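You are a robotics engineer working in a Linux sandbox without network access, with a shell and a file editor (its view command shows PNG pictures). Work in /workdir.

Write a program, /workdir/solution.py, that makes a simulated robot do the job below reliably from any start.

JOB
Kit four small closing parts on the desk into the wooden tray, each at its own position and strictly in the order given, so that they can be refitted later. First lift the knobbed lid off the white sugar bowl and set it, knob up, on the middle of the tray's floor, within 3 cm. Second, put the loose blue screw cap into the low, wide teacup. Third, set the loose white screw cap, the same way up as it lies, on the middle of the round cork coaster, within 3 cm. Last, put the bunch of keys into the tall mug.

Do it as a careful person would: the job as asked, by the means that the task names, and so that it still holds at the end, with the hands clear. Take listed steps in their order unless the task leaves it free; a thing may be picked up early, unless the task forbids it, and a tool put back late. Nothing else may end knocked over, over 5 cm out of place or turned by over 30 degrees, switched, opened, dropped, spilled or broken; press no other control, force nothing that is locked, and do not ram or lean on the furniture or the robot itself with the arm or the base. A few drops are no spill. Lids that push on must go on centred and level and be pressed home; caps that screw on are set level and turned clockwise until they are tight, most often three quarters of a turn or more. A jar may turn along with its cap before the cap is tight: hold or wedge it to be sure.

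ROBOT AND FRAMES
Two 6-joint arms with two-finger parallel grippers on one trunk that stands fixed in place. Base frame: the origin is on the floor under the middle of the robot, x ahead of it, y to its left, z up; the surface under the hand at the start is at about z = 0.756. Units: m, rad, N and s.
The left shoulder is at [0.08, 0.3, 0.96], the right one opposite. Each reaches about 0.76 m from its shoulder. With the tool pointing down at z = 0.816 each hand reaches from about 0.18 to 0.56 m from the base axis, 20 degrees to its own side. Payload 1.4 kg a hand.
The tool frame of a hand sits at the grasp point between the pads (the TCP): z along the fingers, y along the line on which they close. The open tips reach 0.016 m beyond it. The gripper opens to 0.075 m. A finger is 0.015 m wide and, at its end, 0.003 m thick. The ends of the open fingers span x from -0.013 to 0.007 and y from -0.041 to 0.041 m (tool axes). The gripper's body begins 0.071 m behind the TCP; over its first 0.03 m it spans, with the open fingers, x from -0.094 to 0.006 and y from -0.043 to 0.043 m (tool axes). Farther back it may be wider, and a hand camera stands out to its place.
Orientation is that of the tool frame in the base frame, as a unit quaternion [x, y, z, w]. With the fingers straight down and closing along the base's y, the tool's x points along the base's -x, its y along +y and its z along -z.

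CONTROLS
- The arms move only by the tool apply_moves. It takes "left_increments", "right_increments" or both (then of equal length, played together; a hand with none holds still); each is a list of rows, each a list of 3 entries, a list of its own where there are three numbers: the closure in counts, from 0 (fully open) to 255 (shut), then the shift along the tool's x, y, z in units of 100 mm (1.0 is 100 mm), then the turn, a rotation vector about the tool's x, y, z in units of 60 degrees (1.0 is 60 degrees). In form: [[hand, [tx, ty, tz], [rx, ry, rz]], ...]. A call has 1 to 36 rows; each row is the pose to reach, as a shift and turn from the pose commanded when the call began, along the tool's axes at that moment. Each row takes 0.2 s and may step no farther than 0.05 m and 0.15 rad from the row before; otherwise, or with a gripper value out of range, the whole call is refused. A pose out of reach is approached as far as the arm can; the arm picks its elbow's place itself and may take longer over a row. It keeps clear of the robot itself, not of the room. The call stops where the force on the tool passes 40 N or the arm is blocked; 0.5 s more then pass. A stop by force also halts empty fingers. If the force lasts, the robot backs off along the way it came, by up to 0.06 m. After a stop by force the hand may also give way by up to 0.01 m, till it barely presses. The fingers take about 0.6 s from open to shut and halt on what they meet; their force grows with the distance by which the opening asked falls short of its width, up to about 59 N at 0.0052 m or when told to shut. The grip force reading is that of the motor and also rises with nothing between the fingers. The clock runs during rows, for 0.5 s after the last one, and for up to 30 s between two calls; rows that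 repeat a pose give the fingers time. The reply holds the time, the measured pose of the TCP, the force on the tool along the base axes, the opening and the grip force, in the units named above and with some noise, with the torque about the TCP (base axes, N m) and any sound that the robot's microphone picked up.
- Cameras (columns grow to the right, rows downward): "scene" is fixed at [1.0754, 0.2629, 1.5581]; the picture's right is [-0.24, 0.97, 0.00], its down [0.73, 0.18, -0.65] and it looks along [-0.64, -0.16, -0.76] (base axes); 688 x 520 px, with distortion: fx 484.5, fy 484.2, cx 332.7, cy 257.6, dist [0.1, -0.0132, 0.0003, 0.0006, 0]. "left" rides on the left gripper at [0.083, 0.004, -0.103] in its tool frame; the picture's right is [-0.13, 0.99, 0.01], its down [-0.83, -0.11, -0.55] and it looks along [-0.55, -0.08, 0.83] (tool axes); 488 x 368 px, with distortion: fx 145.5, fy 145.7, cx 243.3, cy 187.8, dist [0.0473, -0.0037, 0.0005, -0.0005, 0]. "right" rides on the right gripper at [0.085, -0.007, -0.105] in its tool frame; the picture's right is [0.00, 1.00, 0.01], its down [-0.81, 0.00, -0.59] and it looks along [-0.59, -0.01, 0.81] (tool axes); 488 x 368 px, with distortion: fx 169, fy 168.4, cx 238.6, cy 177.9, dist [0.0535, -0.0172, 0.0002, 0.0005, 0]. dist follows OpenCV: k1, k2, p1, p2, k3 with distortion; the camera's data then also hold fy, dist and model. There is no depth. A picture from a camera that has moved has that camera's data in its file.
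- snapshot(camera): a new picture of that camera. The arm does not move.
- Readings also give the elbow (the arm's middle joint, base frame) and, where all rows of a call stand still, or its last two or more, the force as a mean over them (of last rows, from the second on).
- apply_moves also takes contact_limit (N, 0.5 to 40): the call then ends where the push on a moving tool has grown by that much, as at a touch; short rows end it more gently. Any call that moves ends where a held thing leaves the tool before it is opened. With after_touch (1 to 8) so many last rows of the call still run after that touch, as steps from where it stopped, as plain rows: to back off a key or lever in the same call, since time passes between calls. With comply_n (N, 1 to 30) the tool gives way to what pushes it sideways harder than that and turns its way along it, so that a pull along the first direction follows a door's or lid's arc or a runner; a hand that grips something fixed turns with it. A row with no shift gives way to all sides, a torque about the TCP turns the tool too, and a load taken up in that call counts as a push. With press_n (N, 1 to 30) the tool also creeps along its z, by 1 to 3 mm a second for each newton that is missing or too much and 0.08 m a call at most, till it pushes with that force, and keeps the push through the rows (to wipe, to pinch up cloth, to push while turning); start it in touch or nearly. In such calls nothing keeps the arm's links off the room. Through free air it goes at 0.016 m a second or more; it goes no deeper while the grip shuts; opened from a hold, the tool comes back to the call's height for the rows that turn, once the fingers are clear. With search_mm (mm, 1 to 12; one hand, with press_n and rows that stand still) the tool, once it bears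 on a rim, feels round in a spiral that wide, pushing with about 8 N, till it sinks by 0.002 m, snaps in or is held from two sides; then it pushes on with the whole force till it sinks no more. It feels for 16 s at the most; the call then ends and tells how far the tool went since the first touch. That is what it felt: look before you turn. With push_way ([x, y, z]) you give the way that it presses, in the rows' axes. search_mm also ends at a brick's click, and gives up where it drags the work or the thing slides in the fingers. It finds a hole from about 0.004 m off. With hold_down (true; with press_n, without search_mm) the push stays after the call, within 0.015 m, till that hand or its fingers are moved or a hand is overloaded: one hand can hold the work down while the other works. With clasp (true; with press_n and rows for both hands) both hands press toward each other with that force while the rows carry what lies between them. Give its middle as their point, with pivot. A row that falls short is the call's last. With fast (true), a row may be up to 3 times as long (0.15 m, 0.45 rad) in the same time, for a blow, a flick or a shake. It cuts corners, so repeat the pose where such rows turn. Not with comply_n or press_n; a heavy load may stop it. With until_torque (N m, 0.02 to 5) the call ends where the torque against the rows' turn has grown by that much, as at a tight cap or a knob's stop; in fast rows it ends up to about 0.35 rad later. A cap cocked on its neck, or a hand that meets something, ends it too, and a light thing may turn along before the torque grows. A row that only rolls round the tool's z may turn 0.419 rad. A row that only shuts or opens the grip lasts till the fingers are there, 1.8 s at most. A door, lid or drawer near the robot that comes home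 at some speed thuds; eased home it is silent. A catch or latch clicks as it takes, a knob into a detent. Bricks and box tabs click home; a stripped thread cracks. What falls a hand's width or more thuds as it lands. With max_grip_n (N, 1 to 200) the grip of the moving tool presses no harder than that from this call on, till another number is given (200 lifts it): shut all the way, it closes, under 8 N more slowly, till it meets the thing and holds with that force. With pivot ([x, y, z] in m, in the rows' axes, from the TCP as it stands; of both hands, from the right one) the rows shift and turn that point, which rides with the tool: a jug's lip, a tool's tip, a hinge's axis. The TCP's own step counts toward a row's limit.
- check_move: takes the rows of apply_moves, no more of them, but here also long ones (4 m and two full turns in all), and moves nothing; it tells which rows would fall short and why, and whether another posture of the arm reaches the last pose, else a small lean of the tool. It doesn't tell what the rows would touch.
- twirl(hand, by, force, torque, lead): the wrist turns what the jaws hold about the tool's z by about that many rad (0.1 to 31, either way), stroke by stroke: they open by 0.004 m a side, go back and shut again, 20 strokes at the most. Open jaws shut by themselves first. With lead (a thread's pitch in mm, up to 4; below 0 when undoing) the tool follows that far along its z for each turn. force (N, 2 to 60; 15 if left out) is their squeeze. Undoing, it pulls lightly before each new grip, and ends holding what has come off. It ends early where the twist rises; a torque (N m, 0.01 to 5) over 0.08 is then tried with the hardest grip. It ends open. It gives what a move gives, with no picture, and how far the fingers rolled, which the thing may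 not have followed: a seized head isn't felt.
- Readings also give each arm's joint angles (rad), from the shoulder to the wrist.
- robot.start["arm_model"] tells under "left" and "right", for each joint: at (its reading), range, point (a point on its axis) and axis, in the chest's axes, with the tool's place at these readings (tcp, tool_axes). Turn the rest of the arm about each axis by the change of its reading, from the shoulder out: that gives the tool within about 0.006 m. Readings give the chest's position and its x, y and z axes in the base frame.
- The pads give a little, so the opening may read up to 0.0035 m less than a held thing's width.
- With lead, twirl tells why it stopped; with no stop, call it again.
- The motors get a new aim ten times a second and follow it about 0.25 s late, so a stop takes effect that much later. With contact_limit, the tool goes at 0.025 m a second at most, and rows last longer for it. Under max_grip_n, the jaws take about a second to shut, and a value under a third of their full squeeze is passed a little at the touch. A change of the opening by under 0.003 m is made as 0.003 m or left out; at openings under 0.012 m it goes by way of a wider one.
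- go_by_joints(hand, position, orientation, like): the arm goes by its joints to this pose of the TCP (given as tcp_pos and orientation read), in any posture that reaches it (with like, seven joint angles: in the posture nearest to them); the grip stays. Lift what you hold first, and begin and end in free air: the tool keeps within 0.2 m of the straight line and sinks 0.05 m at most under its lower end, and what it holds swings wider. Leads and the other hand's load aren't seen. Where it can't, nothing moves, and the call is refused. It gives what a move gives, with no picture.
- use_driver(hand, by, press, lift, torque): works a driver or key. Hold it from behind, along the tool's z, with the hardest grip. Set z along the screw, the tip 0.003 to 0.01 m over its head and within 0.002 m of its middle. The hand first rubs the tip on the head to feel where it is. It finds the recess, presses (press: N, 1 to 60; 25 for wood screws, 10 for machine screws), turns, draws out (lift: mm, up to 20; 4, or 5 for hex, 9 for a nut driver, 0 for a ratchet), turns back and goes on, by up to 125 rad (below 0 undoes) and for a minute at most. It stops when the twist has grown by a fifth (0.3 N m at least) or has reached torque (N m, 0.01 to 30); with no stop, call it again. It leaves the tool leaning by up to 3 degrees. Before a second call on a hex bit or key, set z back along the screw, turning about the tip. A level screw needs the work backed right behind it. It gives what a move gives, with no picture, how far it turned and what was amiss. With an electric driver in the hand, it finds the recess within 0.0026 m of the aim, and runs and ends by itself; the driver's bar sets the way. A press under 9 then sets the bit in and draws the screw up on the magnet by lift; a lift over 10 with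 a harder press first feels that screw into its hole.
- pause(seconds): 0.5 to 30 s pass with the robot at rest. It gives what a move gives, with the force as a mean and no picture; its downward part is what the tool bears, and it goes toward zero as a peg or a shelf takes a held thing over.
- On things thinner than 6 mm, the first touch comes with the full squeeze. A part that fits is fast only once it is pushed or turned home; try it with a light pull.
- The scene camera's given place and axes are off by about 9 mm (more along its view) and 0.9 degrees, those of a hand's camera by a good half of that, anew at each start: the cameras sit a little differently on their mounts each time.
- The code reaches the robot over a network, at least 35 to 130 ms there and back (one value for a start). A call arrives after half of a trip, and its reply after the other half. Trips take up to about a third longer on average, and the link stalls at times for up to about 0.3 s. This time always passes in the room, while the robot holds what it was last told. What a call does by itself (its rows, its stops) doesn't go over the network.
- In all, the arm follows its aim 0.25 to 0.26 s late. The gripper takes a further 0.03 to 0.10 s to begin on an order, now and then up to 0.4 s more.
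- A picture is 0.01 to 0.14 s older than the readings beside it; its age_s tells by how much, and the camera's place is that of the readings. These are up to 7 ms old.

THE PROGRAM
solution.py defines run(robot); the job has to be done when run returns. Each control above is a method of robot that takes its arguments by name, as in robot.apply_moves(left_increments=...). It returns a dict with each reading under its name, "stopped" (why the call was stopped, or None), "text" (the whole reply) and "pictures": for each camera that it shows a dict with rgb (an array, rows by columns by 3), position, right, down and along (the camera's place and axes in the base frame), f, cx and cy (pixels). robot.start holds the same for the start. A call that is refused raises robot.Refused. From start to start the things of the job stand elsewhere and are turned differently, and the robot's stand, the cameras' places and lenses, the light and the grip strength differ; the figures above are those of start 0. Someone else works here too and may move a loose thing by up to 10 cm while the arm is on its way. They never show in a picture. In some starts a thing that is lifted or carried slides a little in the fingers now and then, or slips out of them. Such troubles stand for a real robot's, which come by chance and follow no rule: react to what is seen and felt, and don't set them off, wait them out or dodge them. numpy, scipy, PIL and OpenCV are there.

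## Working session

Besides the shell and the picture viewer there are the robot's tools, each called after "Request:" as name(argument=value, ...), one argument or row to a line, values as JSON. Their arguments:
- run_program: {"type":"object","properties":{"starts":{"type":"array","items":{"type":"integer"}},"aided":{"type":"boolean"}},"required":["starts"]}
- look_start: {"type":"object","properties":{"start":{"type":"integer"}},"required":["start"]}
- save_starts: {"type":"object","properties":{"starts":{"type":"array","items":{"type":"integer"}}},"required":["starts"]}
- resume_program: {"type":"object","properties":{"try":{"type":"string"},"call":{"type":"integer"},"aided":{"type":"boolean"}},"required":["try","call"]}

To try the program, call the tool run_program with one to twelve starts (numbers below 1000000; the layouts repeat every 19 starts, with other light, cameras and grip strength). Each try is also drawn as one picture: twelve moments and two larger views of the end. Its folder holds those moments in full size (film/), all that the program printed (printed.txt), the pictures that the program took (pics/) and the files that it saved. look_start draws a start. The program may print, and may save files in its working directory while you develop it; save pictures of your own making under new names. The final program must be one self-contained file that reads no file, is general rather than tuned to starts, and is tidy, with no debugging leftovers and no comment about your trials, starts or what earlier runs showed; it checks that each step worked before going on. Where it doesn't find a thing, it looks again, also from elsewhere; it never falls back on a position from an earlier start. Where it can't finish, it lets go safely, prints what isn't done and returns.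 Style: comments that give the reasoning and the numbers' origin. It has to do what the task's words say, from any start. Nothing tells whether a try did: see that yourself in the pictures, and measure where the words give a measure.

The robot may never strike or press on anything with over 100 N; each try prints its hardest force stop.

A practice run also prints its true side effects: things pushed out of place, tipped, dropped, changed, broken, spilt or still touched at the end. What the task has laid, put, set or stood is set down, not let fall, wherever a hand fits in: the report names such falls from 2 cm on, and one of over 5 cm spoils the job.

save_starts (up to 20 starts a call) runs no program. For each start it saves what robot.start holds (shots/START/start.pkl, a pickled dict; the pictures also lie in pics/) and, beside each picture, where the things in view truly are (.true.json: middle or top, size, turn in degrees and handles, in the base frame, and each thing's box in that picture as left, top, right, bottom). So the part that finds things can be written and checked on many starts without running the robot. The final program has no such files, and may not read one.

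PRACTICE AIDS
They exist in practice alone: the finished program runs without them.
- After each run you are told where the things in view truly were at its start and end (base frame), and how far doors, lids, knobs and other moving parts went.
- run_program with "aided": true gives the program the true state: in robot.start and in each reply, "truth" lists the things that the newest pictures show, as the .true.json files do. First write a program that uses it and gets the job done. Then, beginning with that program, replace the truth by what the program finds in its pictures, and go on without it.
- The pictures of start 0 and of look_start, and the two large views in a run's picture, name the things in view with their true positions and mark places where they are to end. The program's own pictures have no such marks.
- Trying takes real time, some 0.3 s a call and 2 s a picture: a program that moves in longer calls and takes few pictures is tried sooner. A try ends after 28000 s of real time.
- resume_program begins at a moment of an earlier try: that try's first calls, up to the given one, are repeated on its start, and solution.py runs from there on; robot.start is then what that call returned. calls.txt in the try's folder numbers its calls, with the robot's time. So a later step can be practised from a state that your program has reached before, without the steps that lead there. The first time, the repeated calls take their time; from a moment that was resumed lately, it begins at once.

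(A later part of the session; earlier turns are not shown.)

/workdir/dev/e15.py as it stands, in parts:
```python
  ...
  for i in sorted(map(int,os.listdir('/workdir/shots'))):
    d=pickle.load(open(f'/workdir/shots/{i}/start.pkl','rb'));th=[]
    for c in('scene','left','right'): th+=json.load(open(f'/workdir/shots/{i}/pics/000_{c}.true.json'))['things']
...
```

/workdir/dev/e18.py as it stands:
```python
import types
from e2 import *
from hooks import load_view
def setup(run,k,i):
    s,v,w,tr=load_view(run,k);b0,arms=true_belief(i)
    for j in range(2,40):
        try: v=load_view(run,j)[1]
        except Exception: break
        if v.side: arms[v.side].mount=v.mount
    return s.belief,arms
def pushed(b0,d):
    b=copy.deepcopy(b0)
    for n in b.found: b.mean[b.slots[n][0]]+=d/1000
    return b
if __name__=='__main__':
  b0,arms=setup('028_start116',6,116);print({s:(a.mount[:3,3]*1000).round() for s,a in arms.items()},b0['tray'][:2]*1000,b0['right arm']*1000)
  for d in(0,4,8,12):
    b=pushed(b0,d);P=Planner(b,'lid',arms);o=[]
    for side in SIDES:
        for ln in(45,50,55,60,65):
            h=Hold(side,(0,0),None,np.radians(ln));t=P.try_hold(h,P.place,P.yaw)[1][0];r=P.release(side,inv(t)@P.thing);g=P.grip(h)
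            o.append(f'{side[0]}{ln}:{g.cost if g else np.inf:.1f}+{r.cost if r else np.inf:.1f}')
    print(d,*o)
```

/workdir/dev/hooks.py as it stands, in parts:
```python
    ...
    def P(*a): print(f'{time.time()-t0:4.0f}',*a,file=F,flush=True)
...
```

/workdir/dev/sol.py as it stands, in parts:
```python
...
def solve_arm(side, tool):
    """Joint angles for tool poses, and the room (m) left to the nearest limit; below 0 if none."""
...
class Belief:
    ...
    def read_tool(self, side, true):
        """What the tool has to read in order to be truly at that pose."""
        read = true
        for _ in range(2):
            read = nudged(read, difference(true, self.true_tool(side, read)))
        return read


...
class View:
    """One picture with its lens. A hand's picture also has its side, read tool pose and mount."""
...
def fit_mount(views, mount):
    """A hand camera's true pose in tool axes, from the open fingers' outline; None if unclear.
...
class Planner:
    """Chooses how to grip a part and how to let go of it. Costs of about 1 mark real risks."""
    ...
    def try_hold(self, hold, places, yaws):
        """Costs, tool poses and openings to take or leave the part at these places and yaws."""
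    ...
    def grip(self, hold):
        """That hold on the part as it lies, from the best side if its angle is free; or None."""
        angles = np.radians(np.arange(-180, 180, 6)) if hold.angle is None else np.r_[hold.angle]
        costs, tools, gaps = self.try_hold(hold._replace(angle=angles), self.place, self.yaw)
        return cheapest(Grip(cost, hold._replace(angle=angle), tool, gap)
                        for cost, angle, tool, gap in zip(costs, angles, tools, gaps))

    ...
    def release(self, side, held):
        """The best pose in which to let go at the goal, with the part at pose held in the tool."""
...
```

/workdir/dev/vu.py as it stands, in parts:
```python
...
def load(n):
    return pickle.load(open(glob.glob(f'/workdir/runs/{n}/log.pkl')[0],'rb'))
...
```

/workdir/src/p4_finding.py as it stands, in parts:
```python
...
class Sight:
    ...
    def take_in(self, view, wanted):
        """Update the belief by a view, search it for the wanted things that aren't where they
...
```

```bash
cd /workdir/dev; cat > e19.py <<'E'
import types,glob
from e18 import *
def replay(run,i,upto):
    d=pickle.load(open(f'/workdir/shots/{i}/start.pkl','rb'));job=Job(types.SimpleNamespace(start=d));V=[]
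    for f in sorted(glob.glob(f'/workdir/runs/{run}/pics/*.png'))[3:3+upto]:
        p=json.load(open(f[:-3]+'json'));p['rgb']=cv2.imread(f)[...,::-1];v=View(p);s=f[:-4].split('_')[-1]
        if s!='scene': v.side,v.tool=s,v.given@inv(job.arms[s].given_mount)
        V.append(v)
    for s,a in job.arms.items():
        vs=[v for v in V if v.side==s][:3]
        if vs: a.mount=fit_mount(vs,a.given_mount)
    for k,v in enumerate(V): job.take_in(v,set(SHAPES) if k==0 else ())
    print([v.side for v in V]);return job.belief,job.arms
if __name__=='__main__':
  b0,arms=replay('021_start116',116,6);print({s:(a.mount[:3,3]*1000).round() for s,a in arms.items()},b0['tray'][:2]*1000,b0['right arm']*1000,b0.found)
  pickle.dump((b0,{s:types.SimpleNamespace(read=a.read,mount=a.mount) for s,a in arms.items()}),open('/tmp/b116.pkl','wb'))
  for d in(0,4):
    b=pushed(b0,d);P=Planner(b,'lid',arms);o=[]
    for side in SIDES:
        for ln in(45,50,55,60,65):
            h=Hold(side,(0,0),None,np.radians(ln));t=P.try_hold(h,P.place,P.yaw)[1][0];r=P.release(side,inv(t)@P.thing);g=P.grip(h)
            o.append(f'{side[0]}{ln}:{g.cost if g else np.inf:.1f}+{r.cost if r else np.inf:.1f}')
            if r and d==0: q,room=solve_arm(side,b.read_tool(side,r.tool));print(side,ln,q.round(2).tolist(),round(room*1000,1),round(np.degrees(np.arccos(-r.tool[2,2]))),(r.tool[:3,3]*1000).round())
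    print(d,*o)
E
python3 e19.py
```

```text
[None, 'right', 'right', 'right', None, 'right']
{'left': array([  82.,   12., -101.]), 'right': array([  84.,   -9., -103.])} [701.4 -25.6] [-3.3 -5.6 -0.3  3.1  1.8  2.4] {'coaster', 'teacup', 'white cap', 'tray', 'blue cap', 'bowl', 'lid', 'mug', 'keys'}
left 55 [-0.4, 1.35, 0.6, 0.19, 0.28, 0.18] 6.7 58 [691.  -7. 812.]
left 60 [-0.41, 1.33, 0.64, 0.13, 0.28, 0.16] 8.7 60 [690. -18. 817.]
left 65 [-0.39, 1.35, 0.6, 0.18, 0.29, 0.18] 6.7 59 [694.  -6. 815.]
right 45 [0.47, 1.24, 0.74, 0.28, 0.3, 0.3] 14.4 51 [673. -34. 811.]
right 50 [0.47, 1.22, 0.81, 0.2, 0.31, 0.29] 19.1 53 [675. -34. 809.]
right 55 [0.4, 1.24, 0.7, 0.3, -0.06, -0.0] 12.2 49 [680. -35. 820.]
right 60 [0.37, 1.29, 0.75, 0.0, -0.2, -0.08] 15.5 60 [709. -23. 812.]
right 65 [0.37, 1.34, 0.65, 0.07, -0.08, -0.01] 9.5 59 [719. -34. 809.]
0 l45:0.7+inf l50:0.8+inf l55:0.9+3.1 l60:1.0+5.2 l65:1.1+5.4 r45:0.7+2.8 r50:0.8+2.1 r55:0.9+6.7 r60:1.0+2.4 r65:1.1+2.9
4 l45:0.7+inf l50:0.8+inf l55:0.9+7.3 l60:1.0+5.8 l65:1.1+inf r45:0.7+3.0 r50:0.8+2.2 r55:0.9+inf r60:1.0+2.6 r65:1.1+3.3
```

```bash
cd /workdir && ls && cat build.sh && wc -l src/* final.py && ls runs | tail -30
```

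```text
build.sh
dev
final.py
pics
runs
shots
solution.py
src
src_bak1
src_bak2
start0
tab.py
v
#!/bin/bash
# dev build: dev/sol.py keeps the note() hooks; final.py has them stripped
cd /workdir; cat src/p?_*.py > dev/sol.py; printf '\ndef note(*a): pass\n' >> dev/sol.py
cat src/p?_*.py | grep -v '^ *note(' > final.py
   219 src/p1_geometry.py
   248 src/p2_shapes.py
   321 src/p3_seeing.py
   341 src/p4_finding.py
   256 src/p5_planning.py
   131 src/p6_moving.py
   331 src/p7_job.py
  1831 final.py
  3678 total
016_start60
016_start63
016_start78
017_start100
017_start101
017_start102
017_start103
017_start104
017_start105
017_start106
017_start107
017_start108
017_start109
018_start101
018_start105
019_start105
020_start101
021_start110
021_start111
021_start112
021_start113
021_start114
021_start115
021_start116
021_start117
021_start118
021_start119
021_start120
021_start121
028_start116
```

```bash
cd /workdir && ./build.sh; sed -n 1,520p final.py
```

```text
"""Kit the sugar bowl's lid, two screw caps and a bunch of keys into the wooden tray.

Seeing:   outlines of the tray and the crockery are fitted to the edges in every picture. One
          Kalman filter holds the things' places together with the errors of the scene camera
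          and of the arms' readings, so each picture also tells where the hand truly is.
Planning: the goals lie near the end of the arms' reach, so the tool has to lean. Grips and
          releases are chosen from many leans against a height map of all that was seen. Where
          no one grip suits both ends, the part is set down on the way and taken anew.
Doing:    look, grip, check the grip, look again, set down, and check by sight; a part that was
          moved, missed or lost is searched for and taken again.

Units are m, rad and N unless a name says otherwise. Poses are 4 x 4 matrices in the base frame.
"""
import contextlib
import copy
import functools
import itertools
from collections import namedtuple

import cv2
import numpy as np
from numpy.linalg import inv, norm
from scipy.spatial.transform import Rotation

# ------------------------------------------------------------------------------------ geometry

X, Y, Z = np.eye(3)


def unit(v):
    return v / np.maximum(norm(v, axis=-1, keepdims=True), 1e-12)


def rotation(vector):
    return Rotation.from_rotvec(vector).as_matrix()


def rotation_vector(matrix):
    return Rotation.from_matrix(matrix).as_rotvec()


def about(axis, angle):
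    return rotation(np.multiply.outer(angle, axis))


def pose(axes, place):
    result = np.zeros(np.broadcast_shapes(np.shape(axes)[:-2], np.shape(place)[:-1]) + (4, 4))
    result[..., :3, :3], result[..., :3, 3], result[..., 3, 3] = axes, place, 1
    return result


def shifted(frame, shift):
    return pose(frame[..., :3, :3], frame[..., :3, 3] + shift)


def nudged(frame, change):
    """The pose turned about its own origin by change[:3] and shifted by change[3:]."""
    return pose(rotation(change[..., :3]) @ frame[..., :3, :3], frame[..., :3, 3] + change[..., 3:])


def difference(a, b):
    """The change that nudges pose b onto pose a."""
    turn = rotation_vector(a[..., :3, :3] @ np.swapaxes(b[..., :3, :3], -1, -2))
    return np.concatenate([turn, a[..., :3, 3] - b[..., :3, 3]], -1)


def apply(frame, points):
    """Points taken from a frame (or from each of a stack of frames) into its parent."""
    place = frame[:3, 3] if frame.ndim == 2 else frame[:, None, :3, 3]
    return np.asarray(points) @ np.swapaxes(frame[..., :3, :3], -1, -2) + place


def combinations(*values):
    return [v.ravel() for v in np.meshgrid(*values, indexing="ij")]


def circle(radius, height, count):
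    angle = np.arange(count) * 2 * np.pi / count
    return np.c_[radius * np.cos(angle), radius * np.sin(angle), np.full(count, height)]


def disc(radius_cells):
    return cv2.getStructuringElement(cv2.MORPH_ELLIPSE, (2 * radius_cells + 1,) * 2)


def sample(image, where, how=cv2.INTER_LINEAR):
    """The image's values at a two-dimensional array of (column, row) places."""
    return cv2.remap(image, where.astype(np.float32), None, how, borderMode=cv2.BORDER_REPLICATE)


# ------------------------------------------------------------------------------------ the arms

# Link sizes as robot.start["arm_model"] gives them. Angles here have the right arm's signs for
# both arms, and the fifth is counted from the straight wrist.
SIDES = ("left", "right")
ARM_AXIS = {"left": np.array([0.06, 0.3, 0.96]), "right": np.array([0.06, -0.3, 0.96])}
SHOULDER, UPPER_ARM, FOREARM, WRIST_LINK = 0.02, 0.264, 0.2523, 0.074
STRAIGHT_ELBOW = 0.2402
WRIST_TO_TCP = np.array([0.0442, 0, 0.166])
LEAST_BEND = 0.15   # the elbow is kept this far from straight
LONGEST = np.sqrt(UPPER_ARM ** 2 + FOREARM ** 2 + 2 * UPPER_ARM * FOREARM * np.cos(LEAST_BEND))
JOINT_LOW = np.array([-1.6, -0.9, 0.0, -1.5, -1.4, -2.03])   # a little inside the given ranges
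JOINT_HIGH = np.array([1.6, 2.0, 2.9, 1.5, 1.4, 2.03])


def arm_points(side, joints):
    """Shoulder, elbow, fourth joint and wrist centre."""
    q1, q2, q3, q4 = np.moveaxis(joints, -1, 0)[:4]
    outward = np.stack([np.cos(q1), np.sin(q1), np.zeros_like(q1)], -1)
    points = [ARM_AXIS[side] + SHOULDER * outward]
    for length, slope in ((UPPER_ARM, q2), (FOREARM, q2 + q3 - STRAIGHT_ELBOW),
                          (WRIST_LINK, q2 + q3 + q4)):
        slope = np.asarray(slope)[..., None]
        points.append(points[-1] + length * (np.sin(slope) * outward + np.cos(slope) * Z))
    return points


def tool_pose(side, joints):
    q1, q2, q3, q4, q5, q6 = np.moveaxis(joints, -1, 0)
    axes = about(Z, q1) @ about(Y, q2 + q3 + q4) @ about(X, q5) @ about(Z, q6)
    return pose(axes, arm_points(side, joints)[-1] + axes @ WRIST_TO_TCP)


def solve_arm(side, tool):
    """Joint angles for tool poses, and the room (m) left to the nearest limit; below 0 if none."""
    axes = tool[..., :3, :3]
    wrist = tool[..., :3, 3] - axes @ WRIST_TO_TCP - ARM_AXIS[side]
    q1 = np.arctan2(wrist[..., 1], wrist[..., 0])
    local = about(Z, -q1) @ axes
    slope = np.arctan2(local[..., 0, 2], local[..., 2, 2]) % (2 * np.pi)
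    q5 = -np.arcsin(np.clip(local[..., 1, 2], -1, 1))
    q6 = np.arctan2(local[..., 1, 0], local[..., 1, 1])
    out = norm(wrist[..., :2], axis=-1) - SHOULDER - WRIST_LINK * np.sin(slope)
    up = wrist[..., 2] - WRIST_LINK * np.cos(slope)
    span = np.hypot(out, up)
    bend = np.arccos(np.clip((np.minimum(span, LONGEST) ** 2 - UPPER_ARM ** 2 - FOREARM ** 2)
                             / (2 * UPPER_ARM * FOREARM), -1, 1))
    q2 = np.arctan2(out, up) - np.arctan2(FOREARM * np.sin(bend),
                                          UPPER_ARM + FOREARM * np.cos(bend))
    q3 = bend + STRAIGHT_ELBOW
    joints = np.stack([q1, q2, q3, slope - q2 - q3, q5, q6], -1)
    turn_left = np.minimum(joints - JOINT_LOW, JOINT_HIGH - joints).min(-1)
    room = np.minimum(LONGEST - span, 0.15 * turn_left)   # a radian counts as a hand's length
    return np.clip(joints, JOINT_LOW, JOINT_HIGH), room


def sag(joints):
    """How far each joint gives under the arm's weight, unseen by its motor.

    The lever arms follow from the posture; the factors are measured with the hand cameras.
    """
    _, q2, q3, q4, q5, _ = np.moveaxis(joints, -1, 0)
    give = np.zeros_like(joints)
    give[..., 1] = 0.0059 * np.sin(q2) + 0.0035 * np.sin(q2 + q3 - STRAIGHT_ELBOW)
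    give[..., 3] = 0.009 * np.sin(q2 + q3 + q4) - 0.003
    give[..., 4] = 0.011 * np.sin(q5) * np.cos(q2 + q3 + q4)
    return give


def heading_to(side, place):
    offset = np.asarray(place)[..., :2] - ARM_AXIS[side][:2]
    return np.arctan2(offset[..., 1], offset[..., 0])


def leaning(heading, lean, roll=0.0):
    """Tool axes that lean from straight down toward a heading; unrolled, the jaws close level."""
    return about(Z, heading) @ about(Y, np.pi - lean) @ about(Z, roll)


# The hand in tool axes: the given figures, filled in from pictures of the gripper. Of a finger,
# y counts outward from its pad.
FULL_GAP = 0.075
FINGER = np.array([[-0.072, 0.003, -0.058], [-0.011, 0.000, 0.016],
                   [-0.072, 0.020, -0.058], [-0.011, 0.003, 0.016],
                   [0.008, 0.003, -0.058], [0.0075, 0.000, 0.016],
                   [0.008, 0.023, -0.058], [0.0075, 0.003, 0.016]])
FINGER_OUTER_EDGE = np.array([[7.9, 1.9, 11.0], [8.1, 6.2, -14.4], [8.4, 7.1, -17.9],
                              [8.4, 21.4, -52.1]]) / 1000
FINGER_INNER_EDGE = np.array([[-6.9, -0.1, 11.2], [-17.0, -0.2, -0.2],
                              [-34.8, 0.9, -20.5], [-45.9, 1.7, -32.4]]) / 1000


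def block(low, high):
    return np.array(list(itertools.product(*zip(low, high))), float)


def gripper_blocks(gap):
    """Corners of the two fingers, their two slides, the body's plate and its motor."""
    half = [FINGER, block([-0.095, -0.02, -0.071], [0.008, 0.024, -0.058])]
    moving = [(part + gap / 2 * Y) * [1, sign, 1] for part in half for sign in (-1, 1)]
    return moving + [block([-0.09, -0.048, -0.092], [0.002, 0.048, -0.071]),
                     block([-0.075, -0.031, -0.16], [-0.013, 0.031, -0.092])]


def rear_blocks(mount):
    """Corners of the wrist, the camera's bracket and its housing, which lies behind the lens."""
    return [block([-0.089, -0.045, -0.24], [0.001, 0.045, -0.15]),
            block([-0.013, -0.006, -0.126], [0.085, 0.006, -0.114]),
            apply(mount, block([-0.018, -0.012, -0.032], [0.018, 0.012, -0.002]))]


def fill(corners, spacing):
    """A lattice of points through a block, about that far apart."""
    points = corners.reshape(2, 2, 2, 3)
    for axis in range(3):
        low, high = np.take(points, 0, axis), np.take(points, 1, axis)
        count = int(norm(high - low, axis=-1).mean() / spacing) + 2
        points = np.linspace(low, high, count, axis=axis)
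    return points.reshape(-1, 3)


def hand_points(gap, mount):
    """Points of the fingers and of the rest of the hand."""
    blocks = gripper_blocks(gap) + rear_blocks(mount)
    spacings = (0.009, 0.009, 0.02, 0.02, 0.025, 0.04, 0.05, 0.015, 0.015)
    parts = [fill(corners, spacing) for corners, spacing in zip(blocks, spacings)]
    return np.vstack(parts[:2]), np.vstack(parts[2:])


# ---------------------------------------------------------------------------------- the things
#
# Sizes are measured on the things; the filter scales each thing by the few percent that it
# differs. A thing's frame lies in the middle of its foot. An outline is a list of point sets on
# the edges that show from a given eye, each with the directions to its darker side: faces that
# look up are brighter than upright ones, and china is brighter than wood.

TRAY_HALF = np.array([0.23, 0.155])
TRAY_WALL, TRAY_FLOOR, TRAY_SIDE, TRAY_END = 0.0104, 0.0088, 0.0445, 0.062
TRAY_END_SLOPE = (0.0786, 0.1444)   # between these offsets an end wall drops to the sides' height
LID_SEAT, KNOB_WIDTH = 0.058, 0.019
CAP_RADIUS, CAP_HEIGHT = 0.016, 0.014
COASTER_RADIUS, COASTER_HEIGHT = 0.05, 0.006
CUPS, CUP_FLOOR = ("teacup", "mug"), 0.007


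def edge(points, tangent, dark, eye, rounding=0.0):
    across = unit(np.cross(tangent, points - eye))
    across *= np.sign((across * dark).sum(-1, keepdims=True))
    return points + rounding * across, across


def straight_edge(a, b, dark, eye, count):
    a, b = np.asarray(a, float), np.asarray(b, float)
    return edge(a + np.outer((np.arange(count) + 0.5) / count, b - a), b - a, dark, eye)


def round_edge(radius, height, eye, count, rounding=0.0, dark_outside=True):
    outward = circle(1, 0, count)
    return edge(circle(radius, height, count), np.cross(Z, outward),
                outward if dark_outside else -outward, eye, rounding)


def flanks(radius, height, flare, eye):
    """Where the eye's rays graze a turned surface; flare is its radius' growth with height."""
    cosine = (radius + flare * (eye[2] - height)) / max(norm(eye[:2]), 1e-6)
    grazed = abs(cosine) < 1
    angle = np.arctan2(eye[1], eye[0]) + np.outer([1, -1], np.arccos(cosine[grazed])).ravel()
    radius, height, flare = (np.tile(v[grazed], 2) for v in (radius, height, flare))
    outward = np.c_[np.cos(angle), np.sin(angle)]
    return np.c_[outward * radius[:, None], height], unit(np.c_[outward, -flare])


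def belly(radius, height, half_axes, angles, eye):
    """Flanks of a profile that is an arc of an ellipse, widest at that radius and height."""
    a, b = half_axes
    return flanks(radius - a + a * np.cos(angles), height + b * np.sin(angles),
                  -a / b * np.tan(angles), eye)


def tray_outline(eye):
    (length, width), (inner_length, inner_width) = TRAY_HALF, TRAY_HALF - TRAY_WALL
    near, far = TRAY_END_SLOPE
    crest = [(-far, TRAY_SIDE), (-near, TRAY_END), (near, TRAY_END), (far, TRAY_SIDE)]

    def side(y, z, reach, dark):
        return [straight_edge([-reach, y, z], [reach, y, z], dark * Y, eye, 36)]

    def end(x, dark):
        return [straight_edge([x, *a], [x, *b], dark * X, eye, count)
                for a, b, count in zip(crest, crest[1:], (6, 14, 6))]

    edges = []
    for s in (-1, 1):
        edges += side(s * width, TRAY_SIDE, length, s) + end(s * length, s)
        if s * eye[1] < inner_width - 0.03:   # this wall's inner face shows
            edges += side(s * inner_width, TRAY_SIDE, inner_length, -s)
            edges += side(s * inner_width, TRAY_FLOOR, inner_length, s)
        if s * eye[0] < inner_length - 0.03:
            edges += end(s * inner_length, -s)
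            edges.append(straight_edge([s * inner_length, -inner_width, TRAY_FLOOR],
                                       [s * inner_length, inner_width, TRAY_FLOOR], s * X, eye, 20))
    return edges


def cup_rim(name, eye):
    return [round_edge(*SHAPES[name].rim, eye, 36, 0.0019),
            round_edge(*SHAPES[name].rim, eye, 24, 0.0019, dark_outside=False)]


def teacup_outline(eye):
    return cup_rim("teacup", eye) + [
        belly(0.0429, 0.0533, (0.0342, 0.051), np.linspace(-0.8, 0, 8), eye)]


def mug_outline(eye):
    return cup_rim("mug", eye) + [
        flanks(np.linspace(0.0383, 0.0396, 12), np.linspace(0.015, 0.088, 12), np.zeros(12), eye)]


def bowl_outline(eye):
    return [belly(0.0442, 0.0356, (0.0264, 0.0314), np.linspace(-0.7, 0.6, 12), eye)]


def lid_outline(eye):
    return [round_edge(*SHAPES["lid"].rim, eye, 40, 0.0005)]


def cap_outline(eye):
    return [round_edge(CAP_RADIUS, CAP_HEIGHT, eye, 28)]


def finger_outline(gap, eye):
    edges = []
    for sign in (-1, 1):
        outer, inner = ((line + gap / 2 * Y) * [1, sign, 1]
                        for line in (FINGER_OUTER_EDGE, FINGER_INNER_EDGE))
        edges += [straight_edge(a, b, -sign * Y, eye, count)
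                  for a, b, count in zip(outer, outer[1:], (9, 2, 9))]
        edges += [straight_edge(a, b, sign * Y, eye, 6) for a, b in zip(inner, inner[1:])]
        edges.append(straight_edge(outer[0] - sign * 0.0012 * Y, outer[0] - sign * 0.0003 * Y,
                                   -Z, eye, 4))
    return edges


# rim: radius and height of the circle by which the thing is searched for.
# top: its height (second list) over the distance from its middle (first list), seen from above.
Shape = namedtuple("Shape", "outline rim top")
CAP = Shape(cap_outline, (CAP_RADIUS, CAP_HEIGHT), ([0, 0.0165], [CAP_HEIGHT] * 2))
SHAPES = {
    "tray": Shape(tray_outline, None, None),
    "mug": Shape(mug_outline, (0.0379, 0.0952),
                 ([0.030, 0.034, 0.035, 0.040], [CUP_FLOOR, 0.015, 0.096, 0.096])),
    "teacup": Shape(teacup_outline, (0.042, 0.0622),
                    ([0.019, 0.029, 0.036, 0.0385, 0.039, 0.044],
                     [CUP_FLOOR, 0.018, 0.034, 0.053, 0.063, 0.063])),
    "bowl": Shape(bowl_outline, None, ([0.039, 0.045], [0.065, 0.045])),
    "lid": Shape(lid_outline, (0.0383, 0.010),
                 ([0.008, 0.009, 0.02, 0.039], [0.037, 0.021, 0.018, 0.010])),
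    "blue cap": CAP,
    "white cap": CAP,
    "coaster": Shape(None, None, ([0, COASTER_RADIUS], [COASTER_HEIGHT] * 2)),
    "keys": Shape(None, None, ([0, 0.034], [0.007] * 2)),
}

# The keys lie fanned on their ring: x runs from the ring to the brass blade's tip (mm).
KEY_BLADES = {"steel": [[(5, 15.5), (24, 28)], [(5, -16.5), (24, -27)]],
              "brass": [[(10, 0.3), (31.5, 0.5)]]}
KEY_HEADS = {"blue": [(-19, -13), (-4, -24), (3, -12), (-13, -12), (-16, -5)],
             "steel": [(-12, -11), (7, -11), (7, 4), (-9, -5)],
             "dark": [(-19, 11), (-3, 21), (7, 6), (-9, -5)]}
KEY_RING = ((-21, -1.5), 12.5)
KEY_HULL = np.pad([(-34, -1.5), (-30, 8), (-17, 15), (-4, 21), (5, 24.5), (14, 28), (23, 32),
                   (29, 27), (36, 0.5), (29, -27), (23, -31.5), (14, -29), (5, -26.5), (-4, -24),
                   (-17, -18), (-30, -11)], ((0, 0), (0, 1))) / 1000
# How each material differs from wood: in blue over red, in green over red, and in brightness.
KEY_LOOKS = {"steel": (0.4, 0.8, 1.0), "brass": (-0.1, 0.5, 1.0),
             "blue": (1.2, 1.3, 0.5), "dark": (0.35, 0.8, 0.1)}


def thing_pose(belief, name):
    """A thing's frame, scaled to its size, from its x, y, height over the desk, yaw and size."""
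    x, y, rise, yaw, size = belief[name]
    return pose(size * about(Z, yaw), [x, y, belief["desk"][0] + rise])


def tray_coordinates(belief, places):
    """Places (x, y) along and across the tray, from its middle."""
    x, y, _, yaw, size = belief["tray"]
    return (np.asarray(places)[..., :2] - [x, y]) @ about(Z, yaw)[:2, :2] / size


def tray_places(belief, along, toward_robot):
    """Points on the desk, given along the tray and across it toward the robot."""
    across = np.sign(tray_coordinates(belief, (0, 0))[1]) * np.asarray(toward_robot)
    return apply(thing_pose(belief, "tray"), np.c_[along, across, 0 * across])


def beyond_tray(belief, places):
    """How far places lie outside the tray's outline; below 0 inside it."""
    return (abs(tray_coordinates(belief, places)) - TRAY_HALF).max(-1)


def floor_rise(belief, places):
    """The height over the desk of the surface at these places: desk, tray floor or coaster."""
    rise = TRAY_FLOOR * (beyond_tray(belief, places) < 0)
    if "coaster" in belief.found:
        distance = norm(np.asarray(places)[..., :2] - belief["coaster"][:2], axis=-1)
        rise = rise + COASTER_HEIGHT * (distance < COASTER_RADIUS)
    return rise


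class Grid:
    """A square of cells on the desk; columns run along x and rows along y."""

    def __init__(self, middle, half_width, cell):
        count = round(half_width / cell)
        steps = np.arange(-count, count + 1) * cell
        self.cell = cell
        self.places = np.dstack(np.meshgrid(middle[0] + steps, middle[1] + steps))

    def cells(self, places):
        return (places[..., :2] - self.places[0, 0]) / self.cell

    def around(self, middle, radius):
        low, high = (np.maximum(self.cells(middle[:2] + offset), 0).astype(int)
                     for offset in (-radius, radius))
        return np.s_[low[1]:high[1] + 2, low[0]:high[0] + 2]

    def at_height(self, height):
        return np.dstack([self.places, np.broadcast_to(height, self.places.shape[:2])])


class Relief:
    """A height map of the desk and the things found on it, for sight lines and clearance."""

    def __init__(self, belief, without=(), cell=0.002):
        self.desk = belief["desk"][0]
        self.grid = Grid((0.5, 0), 0.62, cell)   # all that the hands can reach
        self.height = np.full(self.grid.places.shape[:2], self.desk, np.float32)
        self.owner = np.full(self.height.shape, -1, np.float32)
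        for number, name in enumerate(SHAPES):
            if name in belief.found and name not in without:
                patch, top = self._top(belief, name)
                top = np.where(top > 0, self.desk + belief[name][2] + belief[name][4] * top, 0)
                self.owner[patch][top > self.height[patch]] = number
                self.height[patch] = np.maximum(self.height[patch], top)

    def _top(self, belief, name):
        if name == "tray":
            patch = self.grid.around(belief[name], 0.3)
            places = abs(tray_coordinates(belief, self.grid.places[patch]))
            along, across = np.moveaxis(places, -1, 0)
            top = np.where(across > TRAY_HALF[1] - TRAY_WALL, TRAY_SIDE, TRAY_FLOOR)
            top = np.where(along > TRAY_HALF[0] - TRAY_WALL,
                           np.interp(across, TRAY_END_SLOPE, [TRAY_END, TRAY_SIDE]), top)
            return patch, top * (along < TRAY_HALF[0]) * (across < TRAY_HALF[1])
        patch = self.grid.around(belief[name], 0.06)
        radius = norm(self.grid.places[patch] - belief[name][:2], axis=-1) / belief[name][4]
        return patch, np.interp(radius, *SHAPES[name].top, right=0)

    def hides(self, points, eye, name=None):
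        """Which points (a 2-D array of them) the eye can't see.

        The map knows no overhangs, so a round thing isn't counted as hiding its own outline.
        """
        height = self.height
        if name not in (None, "tray"):
            height = np.where(self.owner == list(SHAPES).index(name), np.float32(0), height)
        rays = unit(eye - points).astype(np.float32)
        cells, level = self.grid.cells(points).astype(np.float32), points[..., 2] + 0.001
        hidden = np.zeros(points.shape[:2], bool)
        for step in np.arange(0.005, 0.25, 0.005, dtype=np.float32):
            passed = cells + rays[..., :2] * (step / self.grid.cell)
            hidden |= sample(height, passed, cv2.INTER_NEAREST) > level + step * rays[..., 2]
        return hidden


# -------------------------------------------------------------------------------------- seeing

EDGE_BIAS_PX = 0.2   # blur makes the bright side of an edge look this much wider
HAND_PLAY = [0.003] * 3 + [0.001] * 3   # what the arm's error model leaves, anew at each pose


class Belief:
    """Named blocks of numbers with one joint Gaussian uncertainty."""

    def __init__(self):
        self.mean, self.cov, self.slots = np.zeros(0), np.zeros((0, 0)), {}
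        self.found = set()
        self.reset("desk", [0.758], [0.012])   # given: about 0.756, and 1 cm more or less
        self.reset("scene", np.zeros(6), [0.012] * 3 + [0.009] * 3)
        for side in SIDES:
            # The readings' few degrees of error sit mostly in the three wrist joints. Then come a
            # turn and a shift of the whole arm, and what is left of the camera's seat.
            self.reset(side + " joints", np.zeros(6), np.radians([0.5, 0.5, 0.5, 2.2, 2.2, 2.2]))
            self.reset(side + " arm", np.zeros(6), [0.006] * 3 + [0.006] * 3)
            self.reset(side + " seat", np.zeros(6), [0.005] * 3 + [0.0004] * 3)
            self.reset(side + " play", np.zeros(6), HAND_PLAY)

    def __getitem__(self, name):
        return self.mean[self.slots[name]]

    def reset(self, name, value, spread):
        if name not in self.slots:
            self.slots[name] = len(self.mean) + np.arange(len(value))
            self.mean = np.pad(self.mean, (0, len(value)))
            self.cov = np.pad(self.cov, (0, len(value)))
        slots = self.slots[name]
        self.mean[slots] = value
        self.cov[slots, :] = self.cov[:, slots] = 0
        self.loosen(name, spread)

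    def loosen(self, name, spread):
        self.cov[self.slots[name], self.slots[name]] += np.square(spread)

    def place(self, name, place, rise, yaw=0.0):
        """Start a thing afresh; its place is loose enough for the next fit to settle it."""
        spread = [0.03, 0.03, 0.0002 + 0.02 * rise, 0.03, 0.025]
        self.reset(name, [*place[:2], rise, yaw, 1], spread)
        self.found.add(name)

    def with_mean(self, mean):
        other = copy.copy(self)
        other.mean = mean
        return other

    def true_tool(self, side, read):
        """Where the tool truly is when it reads as that pose."""
        joints = solve_arm(side, read)[0]
        bent = tool_pose(side, joints + sag(joints) + self[side + " joints"])
```

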